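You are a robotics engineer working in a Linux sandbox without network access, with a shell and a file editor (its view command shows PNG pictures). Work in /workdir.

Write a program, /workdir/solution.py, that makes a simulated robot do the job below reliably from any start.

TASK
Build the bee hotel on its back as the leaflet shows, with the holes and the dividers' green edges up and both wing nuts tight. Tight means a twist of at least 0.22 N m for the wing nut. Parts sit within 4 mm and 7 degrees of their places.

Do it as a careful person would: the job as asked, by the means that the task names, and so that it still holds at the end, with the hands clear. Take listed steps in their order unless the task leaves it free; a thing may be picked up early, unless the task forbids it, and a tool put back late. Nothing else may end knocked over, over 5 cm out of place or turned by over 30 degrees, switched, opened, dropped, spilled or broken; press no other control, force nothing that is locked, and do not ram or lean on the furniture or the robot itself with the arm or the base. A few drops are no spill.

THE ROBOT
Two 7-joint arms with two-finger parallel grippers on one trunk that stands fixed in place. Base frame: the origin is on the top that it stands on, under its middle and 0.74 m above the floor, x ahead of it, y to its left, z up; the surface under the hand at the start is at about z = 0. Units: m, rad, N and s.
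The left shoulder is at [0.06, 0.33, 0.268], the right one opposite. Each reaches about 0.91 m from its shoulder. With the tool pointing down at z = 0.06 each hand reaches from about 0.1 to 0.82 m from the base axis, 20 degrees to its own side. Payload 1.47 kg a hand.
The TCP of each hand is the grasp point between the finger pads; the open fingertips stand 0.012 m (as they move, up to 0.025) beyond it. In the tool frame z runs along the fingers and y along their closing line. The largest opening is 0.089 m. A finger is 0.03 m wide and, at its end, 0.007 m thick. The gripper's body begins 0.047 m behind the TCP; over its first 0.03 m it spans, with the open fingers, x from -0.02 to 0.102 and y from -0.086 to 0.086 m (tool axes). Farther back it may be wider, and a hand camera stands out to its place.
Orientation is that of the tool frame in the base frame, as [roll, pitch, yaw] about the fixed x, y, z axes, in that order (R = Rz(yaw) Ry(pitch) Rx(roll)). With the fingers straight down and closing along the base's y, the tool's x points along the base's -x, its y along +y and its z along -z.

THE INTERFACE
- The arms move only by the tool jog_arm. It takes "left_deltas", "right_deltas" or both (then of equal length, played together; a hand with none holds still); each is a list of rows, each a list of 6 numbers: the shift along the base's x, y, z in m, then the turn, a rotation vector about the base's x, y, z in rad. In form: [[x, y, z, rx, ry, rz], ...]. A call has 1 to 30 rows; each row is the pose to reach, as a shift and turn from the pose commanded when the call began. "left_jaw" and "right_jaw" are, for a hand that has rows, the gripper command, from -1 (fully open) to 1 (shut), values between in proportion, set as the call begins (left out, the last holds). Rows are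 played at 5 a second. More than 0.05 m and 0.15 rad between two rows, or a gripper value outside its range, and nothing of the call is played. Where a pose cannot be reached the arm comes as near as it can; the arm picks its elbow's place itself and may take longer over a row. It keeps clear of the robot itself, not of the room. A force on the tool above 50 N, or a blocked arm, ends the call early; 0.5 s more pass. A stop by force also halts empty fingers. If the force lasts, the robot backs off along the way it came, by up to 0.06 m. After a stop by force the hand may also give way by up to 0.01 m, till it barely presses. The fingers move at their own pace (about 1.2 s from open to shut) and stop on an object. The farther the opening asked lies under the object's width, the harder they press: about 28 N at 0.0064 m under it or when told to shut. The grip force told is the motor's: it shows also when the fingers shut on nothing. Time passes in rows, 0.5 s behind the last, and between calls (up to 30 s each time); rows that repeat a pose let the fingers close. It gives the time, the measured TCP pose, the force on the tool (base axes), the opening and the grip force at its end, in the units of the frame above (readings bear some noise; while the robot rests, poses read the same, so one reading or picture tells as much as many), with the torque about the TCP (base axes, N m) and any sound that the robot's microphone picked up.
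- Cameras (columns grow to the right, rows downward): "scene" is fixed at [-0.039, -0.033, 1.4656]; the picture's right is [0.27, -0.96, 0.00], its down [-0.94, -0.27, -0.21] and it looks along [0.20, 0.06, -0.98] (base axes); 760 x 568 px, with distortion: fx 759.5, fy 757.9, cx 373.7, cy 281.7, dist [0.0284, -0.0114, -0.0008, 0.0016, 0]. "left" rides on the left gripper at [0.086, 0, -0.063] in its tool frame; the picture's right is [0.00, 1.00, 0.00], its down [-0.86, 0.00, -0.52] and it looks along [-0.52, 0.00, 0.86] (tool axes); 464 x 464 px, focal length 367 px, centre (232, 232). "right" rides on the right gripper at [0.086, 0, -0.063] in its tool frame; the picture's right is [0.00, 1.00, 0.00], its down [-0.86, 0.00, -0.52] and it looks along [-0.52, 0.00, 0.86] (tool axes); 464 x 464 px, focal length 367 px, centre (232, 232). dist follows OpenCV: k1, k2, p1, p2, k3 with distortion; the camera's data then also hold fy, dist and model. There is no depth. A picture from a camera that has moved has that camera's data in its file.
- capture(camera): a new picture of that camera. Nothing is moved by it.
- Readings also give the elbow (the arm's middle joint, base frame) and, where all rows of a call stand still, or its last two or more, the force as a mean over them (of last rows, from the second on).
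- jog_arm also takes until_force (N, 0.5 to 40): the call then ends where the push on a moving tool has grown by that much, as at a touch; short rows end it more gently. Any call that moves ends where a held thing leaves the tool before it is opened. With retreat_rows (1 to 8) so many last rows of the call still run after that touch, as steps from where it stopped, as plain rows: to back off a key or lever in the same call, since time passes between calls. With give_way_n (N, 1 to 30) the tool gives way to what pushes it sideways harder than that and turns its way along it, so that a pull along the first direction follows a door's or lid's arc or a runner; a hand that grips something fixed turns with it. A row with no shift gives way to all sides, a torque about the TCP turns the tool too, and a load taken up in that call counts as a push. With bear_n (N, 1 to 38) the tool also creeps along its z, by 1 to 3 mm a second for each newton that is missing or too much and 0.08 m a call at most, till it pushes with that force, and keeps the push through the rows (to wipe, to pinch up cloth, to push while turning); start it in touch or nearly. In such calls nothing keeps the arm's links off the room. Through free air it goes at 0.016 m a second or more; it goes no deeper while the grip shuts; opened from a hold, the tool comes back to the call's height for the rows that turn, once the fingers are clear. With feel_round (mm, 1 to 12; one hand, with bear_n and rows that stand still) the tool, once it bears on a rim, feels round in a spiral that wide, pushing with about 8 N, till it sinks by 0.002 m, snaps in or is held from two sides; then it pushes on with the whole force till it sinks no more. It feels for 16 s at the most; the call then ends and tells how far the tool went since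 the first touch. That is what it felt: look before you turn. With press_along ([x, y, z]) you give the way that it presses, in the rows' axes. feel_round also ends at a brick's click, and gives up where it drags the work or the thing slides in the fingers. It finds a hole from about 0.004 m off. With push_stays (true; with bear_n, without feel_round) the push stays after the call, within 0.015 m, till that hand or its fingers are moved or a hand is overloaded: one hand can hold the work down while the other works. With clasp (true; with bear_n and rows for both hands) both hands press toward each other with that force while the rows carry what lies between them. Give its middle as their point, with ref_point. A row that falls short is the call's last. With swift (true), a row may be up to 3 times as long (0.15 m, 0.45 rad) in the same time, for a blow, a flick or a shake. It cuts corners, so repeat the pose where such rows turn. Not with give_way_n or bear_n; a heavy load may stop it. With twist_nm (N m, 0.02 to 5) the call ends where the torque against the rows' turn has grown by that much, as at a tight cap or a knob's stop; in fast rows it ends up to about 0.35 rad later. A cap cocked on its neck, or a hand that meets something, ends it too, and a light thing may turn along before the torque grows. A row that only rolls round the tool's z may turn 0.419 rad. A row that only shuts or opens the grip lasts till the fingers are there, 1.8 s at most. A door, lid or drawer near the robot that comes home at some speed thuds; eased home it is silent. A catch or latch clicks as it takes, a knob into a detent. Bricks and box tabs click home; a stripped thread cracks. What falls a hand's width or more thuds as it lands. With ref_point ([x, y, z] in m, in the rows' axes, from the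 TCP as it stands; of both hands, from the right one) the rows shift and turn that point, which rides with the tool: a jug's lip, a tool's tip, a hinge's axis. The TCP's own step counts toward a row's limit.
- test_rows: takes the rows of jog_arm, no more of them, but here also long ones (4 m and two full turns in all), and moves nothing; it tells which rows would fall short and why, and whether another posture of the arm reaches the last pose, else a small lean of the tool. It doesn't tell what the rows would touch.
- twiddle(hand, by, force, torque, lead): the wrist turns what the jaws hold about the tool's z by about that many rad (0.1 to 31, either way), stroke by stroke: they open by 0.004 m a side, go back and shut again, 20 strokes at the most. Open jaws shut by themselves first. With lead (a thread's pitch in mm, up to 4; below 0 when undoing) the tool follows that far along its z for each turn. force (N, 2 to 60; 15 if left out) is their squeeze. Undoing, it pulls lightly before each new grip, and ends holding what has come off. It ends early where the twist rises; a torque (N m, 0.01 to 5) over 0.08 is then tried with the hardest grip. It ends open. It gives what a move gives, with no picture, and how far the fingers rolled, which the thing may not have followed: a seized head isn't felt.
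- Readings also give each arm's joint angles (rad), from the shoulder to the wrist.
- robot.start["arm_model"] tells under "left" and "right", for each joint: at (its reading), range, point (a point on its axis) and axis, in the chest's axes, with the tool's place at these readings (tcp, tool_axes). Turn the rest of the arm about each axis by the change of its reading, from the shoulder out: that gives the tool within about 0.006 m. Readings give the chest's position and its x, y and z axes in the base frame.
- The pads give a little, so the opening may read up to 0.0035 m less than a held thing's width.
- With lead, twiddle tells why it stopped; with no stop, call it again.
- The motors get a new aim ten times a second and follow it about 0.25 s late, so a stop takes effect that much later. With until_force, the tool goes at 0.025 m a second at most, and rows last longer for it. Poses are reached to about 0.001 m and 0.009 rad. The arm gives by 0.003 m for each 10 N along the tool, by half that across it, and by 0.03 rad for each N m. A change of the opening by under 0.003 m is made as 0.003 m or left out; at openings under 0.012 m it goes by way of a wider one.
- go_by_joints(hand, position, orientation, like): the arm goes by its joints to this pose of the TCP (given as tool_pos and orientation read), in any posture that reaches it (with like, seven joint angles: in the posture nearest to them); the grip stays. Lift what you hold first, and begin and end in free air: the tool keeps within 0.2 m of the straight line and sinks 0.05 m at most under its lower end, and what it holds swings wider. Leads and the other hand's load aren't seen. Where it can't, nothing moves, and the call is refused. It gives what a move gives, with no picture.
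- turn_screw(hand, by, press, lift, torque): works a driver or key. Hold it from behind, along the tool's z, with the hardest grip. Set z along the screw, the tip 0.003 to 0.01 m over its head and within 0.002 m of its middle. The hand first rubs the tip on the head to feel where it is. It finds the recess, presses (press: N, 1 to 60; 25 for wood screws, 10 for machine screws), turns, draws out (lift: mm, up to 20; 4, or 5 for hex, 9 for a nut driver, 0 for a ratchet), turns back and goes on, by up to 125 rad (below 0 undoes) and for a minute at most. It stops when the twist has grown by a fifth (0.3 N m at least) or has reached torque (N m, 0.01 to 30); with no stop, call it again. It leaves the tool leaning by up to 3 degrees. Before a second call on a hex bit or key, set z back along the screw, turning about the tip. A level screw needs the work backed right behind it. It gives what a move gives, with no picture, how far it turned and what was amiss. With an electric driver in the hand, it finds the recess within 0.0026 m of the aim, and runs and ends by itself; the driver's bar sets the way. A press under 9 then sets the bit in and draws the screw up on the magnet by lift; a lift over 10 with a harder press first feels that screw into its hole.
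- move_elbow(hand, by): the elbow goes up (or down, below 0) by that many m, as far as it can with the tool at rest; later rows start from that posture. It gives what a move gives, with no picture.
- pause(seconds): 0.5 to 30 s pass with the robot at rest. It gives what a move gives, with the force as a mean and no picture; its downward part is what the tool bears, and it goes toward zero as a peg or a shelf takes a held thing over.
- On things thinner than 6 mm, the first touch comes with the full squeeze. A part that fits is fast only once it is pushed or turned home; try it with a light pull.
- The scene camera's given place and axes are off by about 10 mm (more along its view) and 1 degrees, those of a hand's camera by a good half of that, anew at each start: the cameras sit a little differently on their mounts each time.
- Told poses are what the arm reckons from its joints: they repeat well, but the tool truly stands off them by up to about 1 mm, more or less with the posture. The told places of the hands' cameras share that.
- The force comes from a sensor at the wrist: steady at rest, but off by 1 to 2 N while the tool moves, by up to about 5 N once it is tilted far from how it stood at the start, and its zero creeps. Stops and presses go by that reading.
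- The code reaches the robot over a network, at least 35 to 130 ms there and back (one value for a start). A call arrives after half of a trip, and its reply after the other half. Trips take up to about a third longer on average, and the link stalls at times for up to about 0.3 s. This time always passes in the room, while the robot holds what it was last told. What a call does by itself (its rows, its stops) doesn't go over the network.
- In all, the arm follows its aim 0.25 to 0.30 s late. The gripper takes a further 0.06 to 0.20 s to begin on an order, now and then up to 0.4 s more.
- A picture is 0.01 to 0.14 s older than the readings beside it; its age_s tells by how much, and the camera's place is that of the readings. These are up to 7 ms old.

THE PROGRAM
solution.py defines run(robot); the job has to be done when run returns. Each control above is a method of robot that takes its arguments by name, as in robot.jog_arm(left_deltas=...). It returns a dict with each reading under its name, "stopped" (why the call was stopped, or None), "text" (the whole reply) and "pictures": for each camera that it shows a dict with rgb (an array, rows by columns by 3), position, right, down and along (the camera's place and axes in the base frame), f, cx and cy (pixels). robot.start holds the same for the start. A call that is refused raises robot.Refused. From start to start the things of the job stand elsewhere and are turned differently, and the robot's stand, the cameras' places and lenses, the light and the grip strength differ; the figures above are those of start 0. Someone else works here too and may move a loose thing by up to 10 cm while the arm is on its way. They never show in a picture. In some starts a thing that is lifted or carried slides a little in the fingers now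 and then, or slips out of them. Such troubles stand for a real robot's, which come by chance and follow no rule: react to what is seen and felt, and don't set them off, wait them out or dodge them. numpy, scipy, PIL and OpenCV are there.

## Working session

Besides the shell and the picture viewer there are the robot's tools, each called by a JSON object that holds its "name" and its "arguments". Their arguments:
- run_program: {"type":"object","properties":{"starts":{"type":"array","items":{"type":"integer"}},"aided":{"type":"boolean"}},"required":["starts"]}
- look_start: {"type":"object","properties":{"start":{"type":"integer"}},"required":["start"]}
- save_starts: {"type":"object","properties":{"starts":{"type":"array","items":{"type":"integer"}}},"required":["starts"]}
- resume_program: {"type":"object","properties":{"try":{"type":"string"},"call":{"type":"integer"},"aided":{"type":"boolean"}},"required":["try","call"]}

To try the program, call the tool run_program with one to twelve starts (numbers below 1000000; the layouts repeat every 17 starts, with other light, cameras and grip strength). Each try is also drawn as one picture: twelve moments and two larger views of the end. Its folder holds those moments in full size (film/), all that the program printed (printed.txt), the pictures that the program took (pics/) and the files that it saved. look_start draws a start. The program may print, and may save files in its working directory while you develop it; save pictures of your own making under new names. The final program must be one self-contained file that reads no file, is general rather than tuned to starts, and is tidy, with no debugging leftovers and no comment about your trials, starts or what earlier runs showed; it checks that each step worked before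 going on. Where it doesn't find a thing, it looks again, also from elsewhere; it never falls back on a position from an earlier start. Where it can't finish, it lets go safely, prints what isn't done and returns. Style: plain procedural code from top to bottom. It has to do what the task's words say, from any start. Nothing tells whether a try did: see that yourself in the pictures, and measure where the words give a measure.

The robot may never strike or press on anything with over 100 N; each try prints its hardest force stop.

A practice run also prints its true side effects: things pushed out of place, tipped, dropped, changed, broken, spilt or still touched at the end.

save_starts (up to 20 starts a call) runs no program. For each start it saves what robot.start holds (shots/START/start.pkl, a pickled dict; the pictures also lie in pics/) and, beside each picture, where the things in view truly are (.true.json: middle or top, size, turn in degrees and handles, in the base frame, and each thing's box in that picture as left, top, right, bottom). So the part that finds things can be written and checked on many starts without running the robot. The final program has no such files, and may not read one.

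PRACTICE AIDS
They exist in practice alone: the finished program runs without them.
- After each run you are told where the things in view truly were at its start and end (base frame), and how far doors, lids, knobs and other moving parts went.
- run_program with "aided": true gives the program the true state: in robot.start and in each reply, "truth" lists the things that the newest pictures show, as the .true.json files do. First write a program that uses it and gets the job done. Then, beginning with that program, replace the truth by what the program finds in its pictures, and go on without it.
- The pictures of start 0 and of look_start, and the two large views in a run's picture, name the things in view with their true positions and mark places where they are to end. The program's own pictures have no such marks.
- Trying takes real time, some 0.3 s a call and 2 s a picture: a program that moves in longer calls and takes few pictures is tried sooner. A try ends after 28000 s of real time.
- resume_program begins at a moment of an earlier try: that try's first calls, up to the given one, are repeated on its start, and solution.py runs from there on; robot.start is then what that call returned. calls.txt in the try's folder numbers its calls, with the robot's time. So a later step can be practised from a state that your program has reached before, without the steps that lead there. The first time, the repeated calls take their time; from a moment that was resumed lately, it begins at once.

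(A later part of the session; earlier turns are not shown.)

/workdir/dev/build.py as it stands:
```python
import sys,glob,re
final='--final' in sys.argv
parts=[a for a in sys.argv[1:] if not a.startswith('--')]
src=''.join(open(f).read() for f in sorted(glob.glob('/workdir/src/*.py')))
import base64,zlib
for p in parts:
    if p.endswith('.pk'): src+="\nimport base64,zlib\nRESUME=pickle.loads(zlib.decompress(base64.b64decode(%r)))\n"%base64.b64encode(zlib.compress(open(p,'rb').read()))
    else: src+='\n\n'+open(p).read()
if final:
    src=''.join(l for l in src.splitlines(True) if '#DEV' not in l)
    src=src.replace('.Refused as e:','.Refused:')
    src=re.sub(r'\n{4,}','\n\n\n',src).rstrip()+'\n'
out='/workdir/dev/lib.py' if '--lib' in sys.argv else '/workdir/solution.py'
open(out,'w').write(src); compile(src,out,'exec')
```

```bash
cd /workdir && sed -n 1500,1880p solution.py
```

```text
    It points across the arm there, where the wrist has room to bend."""
    options, solids = [], obstacles()
    outside = np.vstack([hand_points(0.07), held_points(hand)])
    for spot in table_spots(hand):
        for cost, turn in ((0, -1.4), (0.3, -1.9), (0.6, 1.4)):
            heading = azimuth(hand, spot) + SIDE[hand] * turn
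            pose = tool_pose((0, 0, 0), heading, tilt)
            cloud = apply(pose, points)
            pose = shifted(pose, spot - (*cloud[:, :2].mean(0), cloud[:, 2].min()))
            stations = [tool_pose(spot + (0, 0, 0.2), heading), shifted(pose, (0, 0, 0.08)), pose]
            cost += 3 * norm(spot - (0.45, 0.4 * SIDE[hand], 0)) + awkwardness(hand, pose) + awkwardness(hand, stations[0])
            if cost < 4:
                room = clearance([p for a, b in zip(stations, stations[1:]) for p in line(a, b)], outside, solids)
                forearm = np.linspace(apply(pose, (0, 0, -0.247)), SHOULDER[hand], 11)[1:6]
                if room > 5 * MM and clearance([np.eye(4)], forearm, solids) > 0.05:
                    options.append((cost + crowding(room - 0.03), hand, stations, rigid(spot, (0, 0, heading))))
    return options


def tip_up(thing, name, place):
    """Take a fallen part, tip it till it can only settle with the side toward the camera up, and let go.
    A nut that could only be taken from behind is laid down where there is more room."""
    hand = pick_up(thing, place)
    in_hand = state['held']['grip'] @ RESTS[thing['kind']]
    upright = np.arctan2(in_hand[0, 2], -in_hand[2, 2]) % (2 * PI)
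    if name in NUTS and upright > PI + 0.5:
        return set_down(hand)
    if name in NUTS:
        tilt, corners = min(1.3, upright - 0.37), [(x, y, 0) for x, y in ring(8, 24)]
    else:
        tilt, corners = min(1.3, upright), [(x, y, z) for x, y in OUTLINES[name] for z in (0, 65)]
    option = go_to_best(tipping_options(hand, tilt, apply(in_hand, np.array(corners) * MM)))
    if option is None:
        raise Trouble('there is no free spot to tip the %s up' % thing['kind'])
    above, over, pose = option[2]
    stopped = play(hand, line(above, over))
    if not stopped:
        descend(hand, shifted(pose, (0, 0, -2 * MM)), [(0.025, 0.005), (0, MM)], 4)
    check_hold()
    if (measured(hand) - pose)[2, 3] > 0.025:
        raise Trouble('the hand cannot tip the %s up' % thing['kind'])
    set_opening(hand, state['held']['width'] + 0.023)
    state['held'] = None
    state['things'].append({'kind': thing['kind'].replace('upturned', 'lying') if 'upturned' in thing['kind'] else name,
                            'pose': option[3] @ flat(0, 0, PI / 2 if name in NUTS else 0)})
    play(hand, line(state['aim'][hand], over, 0.02) + line(over, above))


def hand_over(thing, name, place):
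    """Take a flat divider by its edges, give it to the other hand by its faces, and let that one stand it up.
    One that could only be taken by its middle is laid down where there is more room."""
    giver = pick_up(thing, place)
    taker, in_hand, options = OTHER[giver], state['held']['grip'] @ RESTS[thing['kind']], []
    free_end = -np.sign(inverse(in_hand)[0, 3])
    for x, turn in ((0.36, 0), (0.33, 0.5), (0.33, -0.5), (0.42, 0)):
        for heading in (0, PI):
            divider = flat(x, 0, turn, 0.2) @ rigid(turn=(SIDE[giver] * PI / 4, 0, 0)) @ flat(0, 0, heading)
            pose = divider @ inverse(in_hand)
            if pose[2, 2] < 0:
                options.append((awkwardness(giver, pose) + abs(turn) + x, giver, [pose], divider))
    option = go_to_best(options) if abs(inverse(in_hand)[0, 3]) > 25 * MM else None
    if option is None:
        return set_down(giver)
    grips = [grip_at((26 * free_end, 0, 50), heading, -0.2 * free_end * np.cos(heading), 6 * MM) for heading in (0, PI)]
    for grip in sorted(grips, key=lambda grip: awkwardness(taker, option[3] @ grip)):
        pose = option[3] @ grip
        way = route(taker, pose @ rigid((0, 0, -0.05)))
        if way and in_reach(taker, way + [pose]) and not play(taker, way, width=0.036):
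            break
    else:
        raise Trouble('the other hand cannot take the %s over' % name)
    check_hold()
    divider, share = locate(look(taker), name, option[3], 6 * MM, MM)
    if share < 0.35 or descend(taker, divider @ grip, [(0, 0.004)], 5) or not 3 * MM < set_opening(taker, 0) < 8 * MM:
        set_opening(taker, 0.036)
        move(taker, pose @ rigid((0, 0, -0.08)))
        raise Trouble('the other hand has missed the %s' % name)
    set_opening(giver, FULL_OPENING)
    state['held'] = {'kind': name, 'grip': inverse(grip), 'width': opening(taker), 'hand': taker}
    move(giver, state['aim'][giver] @ rigid((0, 0, -0.08)), step=0.015)
    set_down(taker)


def grasp_cost(thing, place):
    return min([option[0] for option in grasp_options(thing, place)] + [99])


def dragging_holds(thing):
    """(opening, tool pose): the fingers on both sides of a nut, whichever way round; else shut, on the thing's top."""
    if thing['kind'] in NUTS:
        return [(min(50, 32 + 38 * abs(np.sin(heading))) * MM,
                 thing['pose'] @ grip_at((0, 0, 2 + 15 * abs(tilt)), heading, tilt, 16 * MM))
                for heading in np.arange(12) * PI / 6 for tilt in (0, 0.3, -0.3)]
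    top = apply(thing['pose'], (0, 0, KINDS[thing['kind']]['height'])) / MM
    return [(0, grip_at(top, heading, 0, 0)) for heading in np.arange(8) * PI / 4]


def dragging_options(thing, place):
    hull, start, solids, options = KINDS[thing['kind']]['hull'], thing['pose'], obstacles(thing), []
    holds = [(gap, pose) for gap, pose in dragging_holds(thing)
             if clearance(line(backed_off(pose, 0.1), pose, 0.012), hand_points(gap), solids) > 2 * MM]
    apart = [solid for solid in solids if clearance([start], hull, [solid]) > -2 * MM]
    for shift in [(x, y, 0) for distance in (0.03, 0.06, 0.1) for x, y in ring(distance, 12)]:
        if clearance(line(start, shifted(start, shift), 0.01), hull, apart) > -2 * MM:
            thing['pose'] = shifted(start, shift)
            cost = grasp_cost(thing, place) + 10 * norm(shift)
            for gap, pose in holds if cost < 99 else ():
                end = shifted(pose, shift)
                way = [pose] + line(pose, end, 0.02) + line(end, backed_off(end, 0.1), 0.02)
                room = clearance(way, hand_points(gap), solids)
                if room > 2 * MM:
                    effort = cost + crowding(room) + 20 * gap + 2 * norm(lean_and_heading(pose)[0])
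                    options += [(effort + awkwardness(hand, pose), hand, [backed_off(pose, 0.1), pose, end], (gap, shift))
                                for hand in HANDS]
    thing['pose'] = start
    return options


def drag_clear(thing, place):
    """Draw a thing that is too hemmed in for any of its grips over the table, to where there is room."""
    option = go_to_best(dragging_options(thing, place))
    if option is None:
        doubt(thing)
        raise Trouble('the %s cannot be drawn clear' % thing['kind'])
    _, hand, (_, pose, _), (gap, shift) = option
    state['last seen'], before = thing['pose'][:3, 3] + shift, thing['pose']
    look_for(thing, look(hand))
    if norm((thing['pose'] - before)[:2, 3]) > 0.01:
        return
    pose = shifted(pose, (thing['pose'] - before)[:3, 3] * (1, 1, 0))
    set_opening(hand, gap)
    touched = descend(hand, shifted(pose, (0, 0, 0 if gap else -4 * MM)), [(0.03, 0.005), (0, 0.002)], 4)
    holding = not touched and set_opening(hand, 0) > 2 * MM if gap else bool(touched)
    if holding:
        push = {'until_force': 10} if gap else {'bear_n': 5}
        play(hand, line(state['aim'][hand], shifted(state['aim'][hand], shift), 0.004), **push)
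        forget(thing)
        state['things'].append({'kind': thing['kind'], 'pose': shifted(thing['pose'], shift)})
    set_opening(hand, gap)
    move(hand, backed_off(state['aim'][hand], 0.1), step=0.02)
    if not holding:
        raise Trouble('the fingers found no hold on the %s' % thing['kind'])


def fetch(name, places):
    """Pick up a part of this kind, standing one up first where none stands. Returns the hand that holds it."""
    search_for(ATTITUDES[name], len(places))
    for _ in range(5):
        some = at_hand(name) or at_hand(*ATTITUDES[name]) or things(*ATTITUDES[name])
        thing = min(some, key=lambda thing: grasp_cost(thing, places[0]))
        if not at_hand(*ATTITUDES[name]):
            thing['blocked'] = 0
            drag_clear(thing, places[0])
        elif thing['kind'] == name:
            return pick_up(thing, places[0])
        elif name in DIVIDERS:
            hand_over(thing, name, places[0])
        else:
            tip_up(thing, name, places[0])
    raise Trouble('the %s does not come to stand' % name)


# ---------------------------------------------------------------- putting into the case

TRIES = [(0, 0), (0, 0), (1.3, 0), (-1.3, 0), (0, 0), (0, 1), (0, -1), (2.6, 0), (-2.6, 0)]


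def measure_case(view, blockers=(), reach=0.004):
    """Follow the case in a close view. Returns whether it was seen there.
    While its inside shows, its height is fitted too, which keeps an error in the camera's height out of its place."""
    shape = FILLED_CASE if state['done'] else EMPTY_CASE
    case = things('case')[0]
    blockers = list(blockers) + [solid for name, place in state['done']
                                 for solid in placed(KINDS[name]['bulk'], case['pose'] @ place)]
    pose, share = fit_pose(view, shape, case['pose'], (0, 1, 5), blockers)
    guess = search_pose(view, shape, case['pose'], {0: (reach, MM), 1: (reach, MM), 5: (5 * reach, 0.01)}, blockers)
    other, other_share = fit_pose(view, shape, guess, (0, 1, 5), blockers)
    if other_share > share + 0.05:
        pose, share = other, other_share
    if all(name != 'guard' for name, _ in state['done']):
        pose, share = fit_pose(view, EMPTY_CASE, pose, (0, 1, 2, 5), blockers, (4, 3, 2, 2))
        pose = at_height(pose, 0)
    if share > 0.5:
        case['pose'] = pose
    return share > 0.5


def find_case_again(hand):
    """Look for the case as a whole with this hand, which is empty."""
    middle = apply(case_pose(), (0, 0.016, 0.073))
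    poses = [facing(middle, 0.38, azimuth(hand, middle) + turn, tilt) for turn, tilt in ((0, 0.3), (1.2, 0.1), (-1.2, 0.1))]
    for view in views_from(hand, poses):
        if note(view, ['case']):
            return
    raise Trouble('the case is not where it was')


def aim_at(hand, place, height):
    """Bring the held part this high above its place in the case, going by new pictures of both.
    Close above the case the guard hides it, so there the first picture has to do."""
    name = state['held']['kind']
    for attempt in range(4):
        check_hold()
        view = look(hand)
        part = check_divider_grip(view) if name in DIVIDERS else measure_grip(view)
        if not (attempt and name == 'guard' or measure_case(view, placed(KINDS[name]['bulk'], part), 0.008)):
            return False
        wanted = shifted(case_pose() @ place, (0, 0, height)) @ inverse(state['held']['grip'])
        goal = wanted @ inverse(view['tool']) @ state['aim'][hand]
        change = inverse(state['aim'][hand]) @ goal
        if move(hand, goal, step=0.005, until_force=6):
            move(hand, shifted(state['aim'][hand], (0, 0, 0.02)))
            break
        if norm(change[:3, 3]) < 0.012 and norm(turn_of(change)) < 0.03 and norm((measured(hand) - wanted)[:3, 3]) < 1.5 * MM:
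            return True
    raise Trouble('the %s cannot be brought over its place' % name)


def place_options(hand, places, entry):
    """Each way round of each place, with the cost of the hand's pose there."""
    held, options = state['held'], []
    period = KINDS[held['kind']]['period']
    tall = [solid for solid in FILLED_CASE['solids'] if solid[-2, 3] < -0.076]
    solids = obstacles(things('case')[0]) + placed(tall, case_pose())
    points = hand_points(held['width'] + 0.012)
    for place in places:
        for turn in np.arange(0, 2 * PI - 0.01, period):
            turned = place @ flat(0, 0, turn)
            pose = case_pose() @ turned @ inverse(held['grip'])
            if held['kind'] in INSERTS:
                pose = shifted(pose, (0, 0, RIM + 1.5 * MM - apply(pose, hand_points(held['width']))[:, 2].min()))
            hover = shifted(case_pose() @ turned, (0, 0, entry + 0.04)) @ inverse(held['grip'])
            room = clearance(line(hover, pose, 0.012), points, solids)
            if room > 1 * MM:
                options.append((crowding(room) + awkwardness(hand, pose), hand, [hover, pose], (place, turned)))
    return options


def is_fast(hand, free):
    """Try the held part with a light pull. One that is fast keeps the hand from rising or hangs the case's weight
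    on it; free is the force that was read in free air."""
    level = at_height(state['aim'][hand], measured(hand)[2, 3])
    for lift in np.array([1.8, 3, 4.5, 6.5]) * MM:
        move(hand, shifted(level, (0, 0, lift)), step=MM, rest=2)
        if lift - (measured(hand) - level)[2, 3] > 1.6 * MM or (free - force(hand))[2] > 2.5:
            move(hand, level)
            return True
    return False


def off_the_roof(pose, distance):
    """The guard's corners pass the roof by a hair, and its holes have enough play to let one land on it."""
    return shifted(pose, -distance * case_pose()[:3, 1])


def put_in(hand, places):
    """Lower the held part into one of these places and let go. Returns the place and whether it went all the way.
    A part that sticks on the way is let go as well, since pulling it out would lift the case."""
    name = state['held']['kind']
    for _ in range(3):
        entry = (STUD_TOP - 6 * MM if name == 'guard' else RIM) - places[0][2, 3]
        option = go_to_best(place_options(hand, places, entry))
        if option is None:
            raise Trouble('the place of the %s cannot be reached' % name)
        place, turned = option[3]
        x, y = TRIES[state['misses'] % len(TRIES)]
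        if not aim_at(hand, turned @ flat(x * MM, y * MM, 0), entry + 5 * MM):
            find_case_again(OTHER[hand])
            continue
        start, free = state['aim'][hand], force(hand)
        depth = entry + 5 * MM
        if name in INSERTS:
            depth = apply(start, hand_points(opening(hand)))[:, 2].min() - RIM - 1.5 * MM
        end = shifted(start, (0, 0, -depth - (0 if name in INSERTS else 1.5 * MM)))
        if name == 'guard':
            end = off_the_roof(end, MM)
        stopped = descend(hand, end, [(depth - 12 * MM, 1.5 * MM), (6 * MM, 4 * MM), (0, 1.5 * MM)], 5)
        short = measured(hand)[2, 3] - (start[2, 3] - depth)
        check_hold()
        entered = short < depth - 6 * MM and stopped != 'fell short'
        if short < (48 if name in DIVIDERS else 3.5) * MM or entered and is_fast(hand, free):
            let_go(hand)
            return place, short < 1.5 * MM
        state['misses'] += 1
        move(hand, shifted(start, (0, 0, 0.01)), step=0.012)
    raise Trouble('the %s does not go into its place' % name)


def sits_in_place(view, name, place):
    pose, share = locate(view, name, case_pose() @ place, 4 * MM, 0.8 * MM)
    change = inverse(case_pose() @ place) @ pose
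    return share > 0.5 and norm(change[:3, 3]) < 3.5 * MM


def press_home(hand, name, place):
    """Where there is a doubt, press lightly on the part with the shut fingers and feel its height."""
    tops = apply(case_pose() @ place, [(x, 0, KINDS[name]['height'] + fingertip(0))
                                       for x in ((0,) if name in INSERTS else (0.045, -0.045))])
    options = []
    for turn in np.arange(4) * PI / 2:
        poses = [tool_pose(top, yaw_of(case_pose()) + turn) for top in tops]
        options.append((awkwardness(hand, poses[0]), hand, [shifted(poses[0], (0, 0, 0.08))] + poses, None))
    option = go_to_best(options)
    if option is None:
        raise Lost('the %s cannot be checked in its place' % name)
    set_opening(hand, 0)
    heights = []
    for pose in 3 * option[2][1:]:
        move(hand, at_height(pose, state['aim'][hand][2, 3]))
        descend(hand, shifted(pose, (0, 0, -8 * MM)), [(0.065, 0.01), (0, 0.002)], 8)
        heights.append((measured(hand) - pose)[2, 3])
        if name == 'guard' and heights[-1] > 2 * MM:
            move(hand, off_the_roof(state['aim'][hand], 4 * MM), step=0.5 * MM, bear_n=6)
        move(hand, shifted(pose, (0, 0, 0.06)))
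        if len(heights) >= len(tops) and max(heights[-len(tops):]) < 2 * MM:
            break
    set_opening(hand, FULL_OPENING)
    if max(heights[-len(tops):]) > 3.5 * MM:
        raise Lost('the %s is stuck above its place' % name)
    if heights[-1] < -6 * MM:
        raise Trouble('the %s is not in its place' % name)


def dropped_into(name, places):
    """Look whether a part that was lost above the case has dropped into one of its places, and press it home.
    Returns that place, or None."""
    near = state['last seen']
    if near is None or norm((near - case_pose()[:3, 3])[:2]) > 0.11:
        return None
    middle = apply(case_pose(), (0, 0, RIM))
    hand = min(HANDS, key=lambda hand: abs(state['aim'][hand][1, 3]))
    poses = [facing(middle, 0.3, azimuth(hand, middle) + turn, tilt) for turn, tilt in ((0, 0.3), (1.2, 0.1), (-1.2, 0.1))]
    for view in views_from(hand, poses):
        for place in places:
            for height in (0, 0.015, 0.03, 0.045):
                home = shifted(case_pose() @ place, (0, 0, height))
                for _, _, pose in recognise(view, name, home[:3, 3], 0.008, home[2, 3]):
                    if abs(wrap(yaw_of(inverse(home) @ pose), KINDS[name]['period'])) < 0.1 or name in INSERTS:
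                        press_home(hand, name, place)
                        return place
    return None


def fit_part(name, places):
    """Fetch a part of this kind, put it in one of the places and see that it sits there."""
    place = dropped_into(name, places)
    if place is not None:
        return place
    hand = fetch(name, places)
    place, home = put_in(hand, places)
    view = look(hand)
    measure_case(view, placed(KINDS[name]['bulk'], case_pose() @ place))
    if not (sits_in_place(view, name, place) and home):
        press_home(hand, name, place)
    return place


# ---------------------------------------------------------------- the wing nuts

PITCH, NUT_SEAT, TIGHT = 1.25 * MM, 96 * MM, 0.34


def twist(hand, angle, step, **options):
    """Turn clockwise about the fingers' axis, sinking with the thread; a turn back keeps the height."""
    start, count = state['aim'][hand], int(np.ceil(abs(angle) / step))
    turns = np.arange(1, count + 1) * angle / count
    return play(hand, [start @ rigid((0, 0, max(0, turn) * PITCH / (2 * PI)), (0, 0, turn)) for turn in turns], **options)


def torque(hand):
    return state['reading'][hand + '_moment'][2]


def start_nut(hand, stud):
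    """Set the held nut on the stud and turn it till the thread has it. Returns the nut's pose."""
    for _ in range(4):
        options = []
        for turn in np.arange(12) * PI / 6:
            place = stud @ flat(0, 0, turn)
            pose = case_pose() @ place @ inverse(state['held']['grip'])
            facing_case = -np.sign(stud[0, 3]) * np.cos(yaw_of(pose) - yaw_of(case_pose()))
```

```bash
cd /workdir && for d in runs/049_* runs/051_* runs/055_*; do echo "$d first_turns=$(grep -c 'first turn' $d/printed.txt) slipped=$(grep -c 'slipped out' $d/printed.txt) slid=$(grep -c 'has slid' $d/printed.txt) troubles=$(grep -c TROUBLE $d/printed.txt)"; done; cat runs/049_*/printed.txt runs/051_*/printed.txt runs/055_*/printed.txt | grep TROUBLE | sed 's/.*TROUBLE//' | sort | uniq -c | sort -rn; grep -n "log(" src/55_case.py src/50_parts.py | cut -c1-260
```

```text
runs/049_start100 first_turns=0 slipped=0 slid=0 troubles=0
runs/049_start101 first_turns=0 slipped=0 slid=0 troubles=0
runs/049_start102 first_turns=0 slipped=0 slid=0 troubles=0
runs/049_start103 first_turns=0 slipped=0 slid=0 troubles=0
runs/049_start104 first_turns=0 slipped=0 slid=0 troubles=0
runs/049_start105 first_turns=0 slipped=0 slid=0 troubles=0
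runs/049_start106 first_turns=0 slipped=0 slid=0 troubles=0
runs/049_start107 first_turns=0 slipped=0 slid=0 troubles=0
runs/049_start108 first_turns=0 slipped=0 slid=0 troubles=0
runs/049_start89 first_turns=0 slipped=0 slid=0 troubles=0
runs/049_start98 first_turns=0 slipped=0 slid=0 troubles=0
runs/049_start99 first_turns=0 slipped=0 slid=0 troubles=0
runs/051_start109 first_turns=0 slipped=0 slid=0 troubles=0
runs/051_start110 first_turns=0 slipped=0 slid=0 troubles=0
runs/051_start111 first_turns=0 slipped=0 slid=0 troubles=0
runs/051_start112 first_turns=0 slipped=0 slid=0 troubles=0
runs/051_start113 first_turns=0 slipped=0 slid=0 troubles=0
runs/051_start114 first_turns=0 slipped=0 slid=0 troubles=0
runs/051_start115 first_turns=0 slipped=0 slid=0 troubles=0
runs/051_start116 first_turns=0 slipped=0 slid=0 troubles=0
runs/051_start117 first_turns=0 slipped=0 slid=0 troubles=0
runs/051_start118 first_turns=0 slipped=0 slid=0 troubles=0
runs/051_start119 first_turns=0 slipped=0 slid=0 troubles=0
runs/051_start120 first_turns=0 slipped=0 slid=0 troubles=0
runs/055_start121 first_turns=0 slipped=0 slid=0 troubles=0
runs/055_start122 first_turns=0 slipped=0 slid=0 troubles=0
runs/055_start123 first_turns=0 slipped=0 slid=0 troubles=0
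runs/055_start124 first_turns=0 slipped=0 slid=0 troubles=0
runs/055_start125 first_turns=0 slipped=0 slid=0 troubles=0
runs/055_start126 first_turns=0 slipped=0 slid=0 troubles=0
runs/055_start127 first_turns=0 slipped=0 slid=0 troubles=0
runs/055_start128 first_turns=0 slipped=1 slid=0 troubles=0
runs/055_start129 first_turns=0 slipped=0 slid=0 troubles=0
runs/055_start130 first_turns=0 slipped=0 slid=0 troubles=0
runs/055_start131 first_turns=0 slipped=0 slid=0 troubles=0
runs/055_start132 first_turns=0 slipped=0 slid=0 troubles=0
src/55_case.py:22:    log('   case', share, change[:2, 3] / MM, np.degrees(yaw_of(change)), true_miss('case', pose))  #DEV
src/55_case.py:54:        log('   aimed', (measured(hand) - goal)[:3, 3] / MM, state['reading'][hand + '_joint angles'][5])  #DEV
src/55_case.py:86:        log('   pull', lift / MM, (measured(hand) - level)[2, 3] / MM, force(hand) - free, opening(hand))  #DEV
src/55_case.py:109:        log('put', name, 'cost', option[0], place[:2, 3], x, y, state['reading'][hand + '_joint angles'])  #DEV
src/55_case.py:122:        log('   down: short by', short / MM, 'force', force(hand))  #DEV
src/55_case.py:136:    log('   sits', name, share, change[:2, 3] / MM, np.degrees(yaw_of(change)), true_miss(name, pose))  #DEV
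src/55_case.py:157:        log('   NOTE pressed', heights[-1] / MM)  #DEV
src/50_parts.py:96:        log('   holes?', side, dark, light, dark / light)  #DEV
src/50_parts.py:108:        log('   NOTE not recognised, share there', share)  #DEV
src/50_parts.py:122:        log('   side push', push, opening(hand))  #DEV
src/50_parts.py:139:        log('pick', name, hand, 'cost', option[0], 'at', thing['pose'][:2, 3], 'lean', norm(lean_and_heading(grip)[0]), state['reading'][hand + '_joint angles'])  #DEV
src/50_parts.py:161:            log('   NOTE shallow grip', (state['aim'][hand] - pose)[:3, 3] / MM)  #DEV
src/50_parts.py:165:        log('   near', distance, share, (inverse(thing['pose']) @ now)[:2, 3] / MM, yaw_of(inverse(thing['pose']) @ now), true_miss(name, now))  #DEV
src/50_parts.py:176:    log('   width', held_width, 'force', force(hand))  #DEV
src/50_parts.py:215:    log('   in hand', share, np.round(change[:3, 3] / MM, 1), np.degrees(turn_of(change)).round(1), 'width', view['width'], true_miss(name, pose))  #DEV
src/50_parts.py:238:        log('   NOTE glare')  #DEV
src/50_parts.py:243:    log('   in hand', share, np.round((inverse(start) @ pose)[:3, 3] / MM, 1), np.degrees(turn_of(inverse(start) @ pose)).round(1), 'width', view['width'], true_miss(name, pose))  #DEV
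```

```bash
cd /workdir && ls runs/055_start128 | grep -v '^v\|^state' ; cat dev/sum.py; for d in runs/049_* runs/051_* runs/055_*; do f=$(ls $d/log* 2>/dev/null | head -1); echo "$d ft=$(grep -c 'first turn' $f) out=$(grep -c 'TROUBLE.*slipped out' $f) slid=$(grep -c 'has slid' $f) tr=$(grep -c TROUBLE $f)"; done; cat runs/049_*/log* runs/051_*/log* runs/055_*/log* | grep TROUBLE | sed 's/.*TROUBLE//' | sort | uniq -c | sort -rn
```

```text
calls.txt
film
film.png
log.txt
pics
printed.txt
solution.py
import sys,re,glob
import numpy as np
for r in sorted(sum([glob.glob(f'/workdir/runs/{a}*') for a in sys.argv[1:]],[])):
    print('==',r.split('/')[-1]); last=''; tests=0
    try: L=open(r+'/log.txt').read().splitlines()
    except: continue
    for l in L:
        w=l.split()
        if len(w)<3: continue
        if w[2]=='pick': last=' '.join(w[3:6])
        show=False
        if 'test:' in l: tests+=1
        m=re.search(r'in hand (\S+) \[(.*?)\] \[(.*?)\]',l)
        if m:
            s=float(m[1]); d=np.array(m[2].split(),float); a=np.array(m[3].split(),float)
            show= s<0.58 or abs(d).max()>1.6 or abs(a).max()>2.5
        m=re.search(r'near \S+ (\S+) \[(.*?)\]',l)
        if m: show= float(m[1])<0.5 or abs(np.array(m[2].split(),float)).max()>2
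        m=re.search(r'   case (\S+) \[(.*?)\]',l)
        if m: show= float(m[1])<0.55 or abs(np.array(m[2].split(),float)).max()>3
        m=re.search(r'sits \D+ (\S+) \[(.*?)\]',l)
        if m: show= float(m[1])<0.65 or abs(np.array(m[2].split(),float)).max()>2.5
        m=re.search(r'short by (\S+) force',l)
        if m: show= float(m[1])>1.5
        m=re.search(r'TRUE \[(.*?)\]',l)
        if m and 'stroke' not in l and 'sits' not in l and abs(np.array(m[1].split(),float)).max()>2.2: show=True
        if re.search('TROUBLE|trouble|fell short|no route|refused|NOTE',l): show=True
        if 'stop:' in l and 'as was asked' not in l and 'torque grew' not in l: show=True
        if show: print('  ',last[:12],'|',re.sub(r'\s+',' ',l)[:170])
    print('   failed tests',tests,'; last:',L[-1][:80])
runs/049_start100 ft=2 out=0 slid=0 tr=0
runs/049_start101 ft=4 out=0 slid=0 tr=0
runs/049_start102 ft=2 out=0 slid=0 tr=1
runs/049_start103 ft=0 out=0 slid=2 tr=3
runs/049_start104 ft=2 out=0 slid=0 tr=0
runs/049_start105 ft=2 out=0 slid=0 tr=0
runs/049_start106 ft=2 out=0 slid=0 tr=0
runs/049_start107 ft=2 out=1 slid=1 tr=3
runs/049_start108 ft=6 out=2 slid=2 tr=10
runs/049_start89 ft=2 out=0 slid=0 tr=1
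runs/049_start98 ft=2 out=0 slid=0 tr=0
runs/049_start99 ft=6 out=1 slid=1 tr=4
runs/051_start109 ft=0 out=1 slid=2 tr=11
runs/051_start110 ft=2 out=0 slid=0 tr=0
runs/051_start111 ft=2 out=0 slid=0 tr=0
runs/051_start112 ft=2 out=0 slid=0 tr=0
runs/051_start113 ft=1 out=1 slid=2 tr=24
runs/051_start114 ft=2 out=0 slid=0 tr=1
runs/051_start115 ft=2 out=0 slid=0 tr=1
runs/051_start116 ft=2 out=0 slid=0 tr=0
runs/051_start117 ft=2 out=0 slid=0 tr=1
runs/051_start118 ft=2 out=0 slid=0 tr=0
runs/051_start119 ft=2 out=0 slid=0 tr=0
runs/051_start120 ft=0 out=2 slid=0 tr=13
runs/055_start121 ft=2 out=0 slid=0 tr=0
runs/055_start122 ft=2 out=0 slid=2 tr=2
runs/055_start123 ft=2 out=0 slid=0 tr=0
runs/055_start124 ft=2 out=0 slid=0 tr=1
runs/055_start125 ft=2 out=0 slid=0 tr=0
runs/055_start126 ft=2 out=0 slid=0 tr=0
runs/055_start127 ft=3 out=0 slid=0 tr=0
runs/055_start128 ft=6 out=0 slid=0 tr=1
runs/055_start129 ft=2 out=0 slid=0 tr=1
runs/055_start130 ft=2 out=0 slid=0 tr=0
runs/055_start131 ft=2 out=0 slid=0 tr=1
runs/055_start132 ft=2 out=0 slid=0 tr=0
      8  the short divider has slid in the fingers
      8  the lying block cannot be reached
      8  the flat short divider is not where it was
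      7  the standing nut cannot be reached
      6  the upturned nut does not stand as it did
      6  the nut on both wings is not where it was
      4  the long divider has slid in the fingers
      3  the wing nut does not catch the thread
      3  the upturned block is not where it was
      3  the lying nut has slipped out of the fingers
      3  the log is not between the fingers
      2  the standing nut is not between the fingers
      2  the hand has no room to turn the wing nut
      2  the guard is not between the fingers
      2  the block is not between the fingers
      1  the short divider has slipped out of the fingers
      1  the nut on its right wing does not stand as it did
      1  the nut on its left wing does not stand as it did
      1  the nut on both wings cannot be reached
      1  the lying nut does not stand as it did
      1  the long divider has slipped out of the fingers
      1  the log has slipped out of the fingers
      1  the guard is stuck above its place
      1  the grip on the nut on its right wing is not as it should be
      1  the grip on the nut on its left wing is not as it should be
      1  the cane bundle has slipped out of the fingers
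      1  the block has slipped out of the fingers
```

```bash
cd /workdir && for r in 055_start128 049_start99 049_start101; do echo == $r; grep -n "nut on\b.*cost\|first turn\|touch\|pull\|TROUBLE\|in hand" runs/$r/log.txt | awk '/nut on/{f=1} f' | sed 's/  */ /g' | cut -c1-170 | head -42; done
```

```text
== 055_start128
291:384 637s nut on 0.104 cost -1.3751
292:385 637s in hand 0.6578 [ 0.7 -0.1 -0. ] [ 0. -0. 1.2] width 0.0375 TRUE [ 0.6 -1.2 -0.5] yaw 1.3 tilt 1
295:387 639s in hand 0.6673 [ 0. -0. 0.] [ 0. -0. 0.1] width 0.0375 TRUE [ 0.1 -1.2 -0.6] yaw 1.4 tilt 1
298:389 640s in hand 0.6462 [-0. 0. 0.] [0. 0. 0.3] width 0.0375 TRUE [ 0.3 -1.4 -0.8] yaw 1.7 tilt 1
301:391 642s in hand 0.6627 [0. 0. 0.] [-0. -0. 0.2] width 0.0375 TRUE [ 0.6 -1.6 -0.7] yaw 1.3 tilt 1
305:393 646s touch [ 0.3129 0.2912 -6.2155] [ 1.3 1.6 -2. ]
306:395 650s first turn [-0.1871 0.0912 -6.5155] [-1.8 1.7 0.2] 0.03 0.0375
307:396 652s pull 1.8 0.3 [ 0.7 1.6 -5.4] 0.0375
348:504 834s nut on -0.104 cost 0.4994
349:505 834s in hand 0.8534 [-0.5 -0.1 0. ] [-0. -0. -4.8] width 0.0372 TRUE [ 0.4 -1.7 1.3] yaw -5.4 tilt 4
352:507 836s in hand 0.8698 [-0. -0. 0.] [-0. 0. -0.4] width 0.0372 TRUE [-0.2 -0.5 0.5] yaw -5.3 tilt 5
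355:509 838s in hand 0.8704 [-0. -0. 0.] [0. 0. 0.1] width 0.0372 TRUE [-0.2 -0.6 0.3] yaw -5.8 tilt 5
358:511 839s in hand 0.8513 [-0. 0. 0.] [ 0. -0. -0.] width 0.0372 TRUE [ 0. -1.1 1. ] yaw -5.7 tilt 4
362:513 844s touch [ 0.1148 -0.1451 -7.5151] [-0.2 0.2 1.1]
363:515 848s first turn [ 0.7148 -0.2451 -7.8151] [ 1.7 -1.2 2.9] -0.01 0.0372
364:516 850s pull 1.8 2.0 [ 0.2 0.4 -0.2] 0.0372
365:517 851s pull 3.0 3.2 [0.4 0. 0. ] 0.0372
366:518 853s pull 4.5 4.0 [0.3 0.4 0.2] 0.0372
367:519 854s pull 6.5 6.6 [-0.1 0.2 0.2] 0.0372
369:523 861s nut on -0.104 cost 0.3369
370:524 861s in hand 0.9009 [ 0.7 -0.1 0. ] [-0. -2.2 0.6] width 0.0372 TRUE [ 0.1 -1.1 0.6] yaw -5.0 tilt 5
373:526 862s in hand 0.9184 [0. 0. 0.] [-0. -0. -0.] width 0.0372 TRUE [ 0.4 -0.7 0.5] yaw -4.6 tilt 4
376:528 864s in hand 0.9202 [-0. -0. 0.] [-0. 0. 0.1] width 0.0372 TRUE [ 0.8 -0.7 -0.2] yaw -4.5 tilt 4
379:530 865s in hand 0.9185 [0. 0. 0.] [-0. -0. -0.] width 0.0372 TRUE [-0.1 -0.2 0. ] yaw -5.1 tilt 4
383:532 869s touch [-0.2255 0.1678 -6.1593] [-0.2 -0.1 -0.2]
384:534 874s first turn [ 0.6745 -1.2322 -6.4593] [-0.4 -2. 0.2] -0.01 0.0372
385:535 875s pull 1.8 1.9 [ 0.5 -0.4 0.1] 0.0372
386:536 876s pull 3.0 3.2 [0. 0.2 0. ] 0.0372
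387:537 878s pull 4.5 4.7 [ 0. -0.2 -0.2] 0.0372
388:538 880s pull 6.5 6.8 [ 0.2 -0.3 -0.3] 0.0372
390:542 884s nut on -0.104 cost 0.3384
391:543 884s in hand 0.9122 [ 0.1 -0. 0. ] [-0. -0. -0.1] width 0.0372 TRUE [ 0. -0.4 -0. ] yaw -5.0 tilt 4
394:545 886s in hand 0.9355 [0. 0. 0.] [0. 0. 0.] width 0.0372 TRUE [ 0.6 -0.1 -0. ] yaw -4.9 tilt 4
397:547 887s in hand 0.9355 [-0. 0. 0.] [-0. -0. 0.1] width 0.0372 TRUE [ 0.9 -0.4 -0.2] yaw -5.1 tilt 4
400:549 889s in hand 0.9355 [0. 0. 0.] [ 0. -0. -0.1] width 0.0372 TRUE [ 0.3 -0.7 -0.2] yaw -4.7 tilt 4
404:551 894s touch [ 0.2639 -0.3596 -6.3953] [0. 0.1 0.5]
405:553 898s first turn [-0.4361 0.8404 -6.0953] [3. 2.1 2.3] 0.0 0.0372
406:554 900s pull 1.8 2.0 [0.5 0.2 0.8] 0.0372
407:555 901s pull 3.0 3.2 [-0.3 0.1 -0.1] 0.0372
408:556 902s pull 4.5 3.8 [-0.1 0.4 0.1] 0.0372
409:557 904s pull 6.5 6.1 [-0.4 0.1 0.2] 0.0372
411:561 909s nut on -0.104 cost 0.3374
== 049_start99
267:368 579s nut on 0.104 cost 0.5146
268:369 579s in hand 0.7436 [-1.9 -0.3 0. ] [ 0. -0. -7.8] width 0.0372 TRUE [-0.3 -0.5 1.4] yaw -8.2 tilt 5
271:371 581s in hand 0.7382 [0. 0. 0.] [-0. 0. 0.] width 0.0372 TRUE [-0.3 -0.7 1.8] yaw -7.7 tilt 5
274:373 582s in hand 0.7406 [-0. 0. 0.] [ 0. -0. -0.] width 0.0372 TRUE [-0.1 -0.1 2. ] yaw -8.2 tilt 5
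277:375 584s in hand 0.7463 [ 0. -0. -0.] [-0. -0. -0.] width 0.0372 TRUE [ 0.4 -0.2 1.8] yaw -7.8 tilt 5
281:377 589s touch [-0.1109 0.3168 -7.5123] [-0.2 0. 0.6]
282:379 593s first turn [ 1.8891 -0.1832 -7.6123] [2.7 0.9 1.8] 0.02 0.0372
283:380 595s pull 1.8 2.1 [-0.3 0.1 -0.1] 0.0372
284:381 596s pull 3.0 3.2 [-0.2 0.1 -0.3] 0.0372
285:382 598s pull 4.5 4.9 [-0.1 0. -0.1] 0.0372
286:383 599s pull 6.5 6.4 [-0.2 0.1 -0.3] 0.0372
287:386 606s nut on 0.104 cost 0.2801
288:387 606s in hand 0.7261 [1.9 0.2 0. ] [-0. 0. 0.4] width 0.0372 TRUE [0.9 1.2 0.6] yaw -8.1 tilt 6
291:389 608s in hand 0.8387 [-0.5 -0.2 -0. ] [-0. -2.7 0.3] width 0.0372 TRUE [0.8 0.2 0.4] yaw -7.8 tilt 6
294:391 609s in hand 0.8226 [-0. -0. -0.] [0. 0. 0.] width 0.0372 TRUE [0.6 0.8 0.3] yaw -7.7 tilt 5
297:393 610s in hand 0.806 [0. 0.1 0. ] [-0. 0. 0.1] width 0.0372 TRUE [0.4 0.2 0.3] yaw -7.2 tilt 5
300:395 612s in hand 0.8226 [-0. -0.1 0. ] [ 0. -0. -0.] width 0.0372 TRUE [ 0.7 0.8 -0. ] yaw -7.2 tilt 5
304:397 616s touch [-0.4103 -0.8783 -6.4994] [-0.3 -0.6 0.5]
305:399 620s first turn [ 1.0897 -0.1783 -6.3994] [-0.3 -2. 2.5] 0.02 0.0372
306:400 622s pull 1.8 2.0 [-0.1 -0.2 0.1] 0.0372
307:401 623s pull 3.0 3.0 [-0.1 0. 0.1] 0.0372
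308:402 625s pull 4.5 3.8 [-0.1 0. 0. ] 0.0372
309:403 626s pull 6.5 6.7 [-0.2 -0.1 0.1] 0.0372
310:406 631s nut on 0.104 cost 0.3035
311:407 631s in hand 0.7924 [ 2.3 0. -0. ] [0. 2.8 0.4] width 0.0372 TRUE [ 0.5 1.8 -0.8] yaw -7.2 tilt 5
314:409 633s in hand 0.8065 [-0. 0. 0.] [0. 0. 0.] width 0.0372 TRUE [ 0.4 1.6 -0.1] yaw -7.2 tilt 4
317:411 634s in hand 0.8065 [ 0. -0. 0.] [-0. -0. -0.] width 0.0372 TRUE [ 0.3 1.5 -0.2] yaw -7.3 tilt 4
320:413 636s in hand 0.8065 [ 0. 0. -0.] [ 0. -0. -0.] width 0.0372 TRUE [ 0.8 1.6 -0.1] yaw -6.9 tilt 5
324:415 640s touch [ 0.0619 0.4828 -5.6251] [-0.5 -0.1 0.4]
325:417 644s first turn [ 1.3619 0.2828 -5.5251] [3. 1.1 1.3] 0.01 0.0372
326:418 646s pull 1.8 1.6 [-0.2 0.2 -0.1] 0.0372
327:419 647s pull 3.0 2.8 [-0.1 0.2 -0.1] 0.0372
328:420 649s pull 4.5 4.3 [-0.1 0.1 -0.2] 0.0372
329:421 650s pull 6.5 6.1 [-0.1 0.1 -0.2] 0.0372
331:425 655s nut on 0.104 cost 0.3403
332:426 655s in hand 0.7419 [ 0.8 0.1 -0. ] [-0. -0. 0.4] width 0.0372 TRUE [ 0.8 1.6 -0.5] yaw -6.8 tilt 5
335:428 657s in hand 0.7683 [-0. -0. 0.] [-0. -0. -0.] width 0.0372 TRUE [ 0.2 2.4 -0.2] yaw -7.3 tilt 5
338:430 658s in hand 0.7419 [0. 0. 0.] [-0. -0. -0.] width 0.0372 TRUE [ 0.7 2.1 -0.4] yaw -7.3 tilt 5
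341:432 660s in hand 0.7574 [-0. 0. 0.] [ 0. 0. -0.1] width 0.0372 TRUE [-0. 1.6 -0.9] yaw -7.4 tilt 5
345:434 664s touch [ 0.8269 -0.3015 -5.6437] [-0.2 0.2 0.2]
346:436 668s first turn [ 6.2690e-01 -1.5000e-03 -5.6437e+00] [ 3.6 -0.7 1.8] 0.03 0.0372
347:437 670s pull 1.8 2.1 [0.1 0.1 0.1] 0.0372
== 049_start101
252:339 557s nut on 0.104 cost -0.1811
253:340 557s in hand 0.9322 [0.9 0. 0. ] [-0. 0. 1.2] width 0.0376 TRUE [ 0.1 -1.8 -0.3] yaw 1.1 tilt 1
256:342 558s in hand 0.9256 [-0. 0. 0.] [ 0. -0. -0.1] width 0.0376 TRUE [ 0.3 -1.8 -0.4] yaw 1.4 tilt 1
259:344 560s in hand 0.9226 [-0. 0. 0.] [ 0. 0. -0.2] width 0.0376 TRUE [ 0.2 -1.4 -0.9] yaw 1.2 tilt 1
262:346 561s in hand 0.866 [ 0. -0. 0.] [-0. 0. 0.] width 0.0376 TRUE [ 0. -1.8 -0.5] yaw 1.3 tilt 1
266:348 565s touch [-5.6400e-02 4.3000e-03 -5.2141e+00] [ 0.2 -0.2 0.5]
267:350 570s first turn [-0.5564 0.2043 -6.3141] [0.6 0.9 0.5] -0.03 0.0376
268:351 571s pull 1.8 2.1 [ 0.1 0.1 -0.3] 0.0376
269:352 572s pull 3.0 3.0 [-0.3 0.1 -0.2] 0.0376
270:353 574s pull 4.5 4.7 [ 0.1 -0.1 -0.2] 0.0376
271:354 576s pull 6.5 6.3 [ 0.1 0. -0.6] 0.0376
272:357 580s nut on 0.104 cost -0.1944
273:358 580s in hand 0.9512 [ 0.2 -0. 0. ] [-0. -0. -1.] width 0.0376 TRUE [ 0. -1.6 -1.1] yaw 0.8 tilt 0
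276:360 582s in hand 0.9305 [ 0. 0. -0.] [-0. -0. 0.] width 0.0376 TRUE [ 0.1 -1.4 -0.6] yaw -0.0 tilt 1
279:362 584s in hand 0.9123 [-0. 0. 0.] [-0. -0. -0.] width 0.0376 TRUE [-0.1 -1.9 -0.7] yaw -0.0 tilt 0
282:364 585s in hand 0.9036 [-0. -0.1 0. ] [-0. 0. -0.1] width 0.0376 TRUE [-0.4 -2. -0.3] yaw -0.1 tilt 1
286:366 589s touch [-0.0438 -0.087 -5.9118] [-0.2 0.2 0.7]
287:368 594s first turn [ 0.4562 0.813 -7.2118] [-0.5 2. -0.4] -0.04 0.0376
288:369 595s pull 1.8 2.3 [ 0.3 0.3 -0.2] 0.0376
289:370 596s pull 3.0 2.8 [-0.1 0.1 -0.1] 0.0376
290:371 598s pull 4.5 4.7 [0.2 0.4 0. ] 0.0376
291:372 600s pull 6.5 6.5 [ 0.3 0.5 -0.3] 0.0376
292:375 604s nut on 0.104 cost -0.1841
293:376 604s in hand 0.9304 [0.1 0. 0. ] [ 0. 0. -0.2] width 0.0376 TRUE [ 0.6 -1.1 -0.6] yaw 0.6 tilt 1
296:378 606s in hand 0.9384 [-0. 0. 0.] [-0. 0. -0.2] width 0.0376 TRUE [ 0.2 -1.3 -0.9] yaw 0.1 tilt 1
299:380 608s in hand 0.9217 [ 0. -0. -0.] [-0. 0. 0.] width 0.0376 TRUE [ 0.5 -1.1 -0.5] yaw -0.1 tilt 0
302:382 609s in hand 0.9124 [ 0. 0. -0.] [0. 0. 0.1] width 0.0376 TRUE [-0.3 -1. -0.2] yaw 0.4 tilt 1
306:384 613s touch [ 0.0784 0.142 -6.129 ] [0.2 0.2 1.1]
307:386 618s first turn [-0.2216 0.542 -7.529 ] [-0.2 3.1 1.7] 0.0 0.0376
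308:387 619s pull 1.8 0.1 [-0.3 2.5 -0.7] 0.0376
346:503 823s nut on -0.104 cost -0.1649
347:504 823s in hand 0.9219 [-0.7 -0. -0. ] [-0. -0. 0.3] width 0.0376 TRUE [ 0.4 -0.5 0.2] yaw 0.1 tilt 0
350:506 825s in hand 0.9531 [-0. 0. -0.] [ 0. -0. 0.1] width 0.0376 TRUE [-0.2 -0.3 0.4] yaw 0.1 tilt 0
353:508 826s in hand 0.9531 [-0. -0. 0.] [-0. 0. -0.] width 0.0376 TRUE [-0.3 -0.5 0.4] yaw -0.4 tilt 0
356:510 828s in hand 0.9531 [ 0. -0. 0.] [-0. 0. -0.] width 0.0376 TRUE [-0.2 -0.3 0.9] yaw -0.4 tilt 1
360:512 832s touch [-0.06 0.2291 -7.9193] [-0.3 -0.2 0.6]
361:514 836s first turn [-0.86 -0.2709 -8.3193] [-3. 1. 0.7] 0.0 0.0376
362:515 838s pull 1.8 0.1 [-1.6 0.8 -4.9] 0.0376
```

```bash
cd /workdir && cmp solution.py tmp/final_a.py && cp -r src tmp/src_056 && python3 dev/build.py
```

```text
(no output)
```

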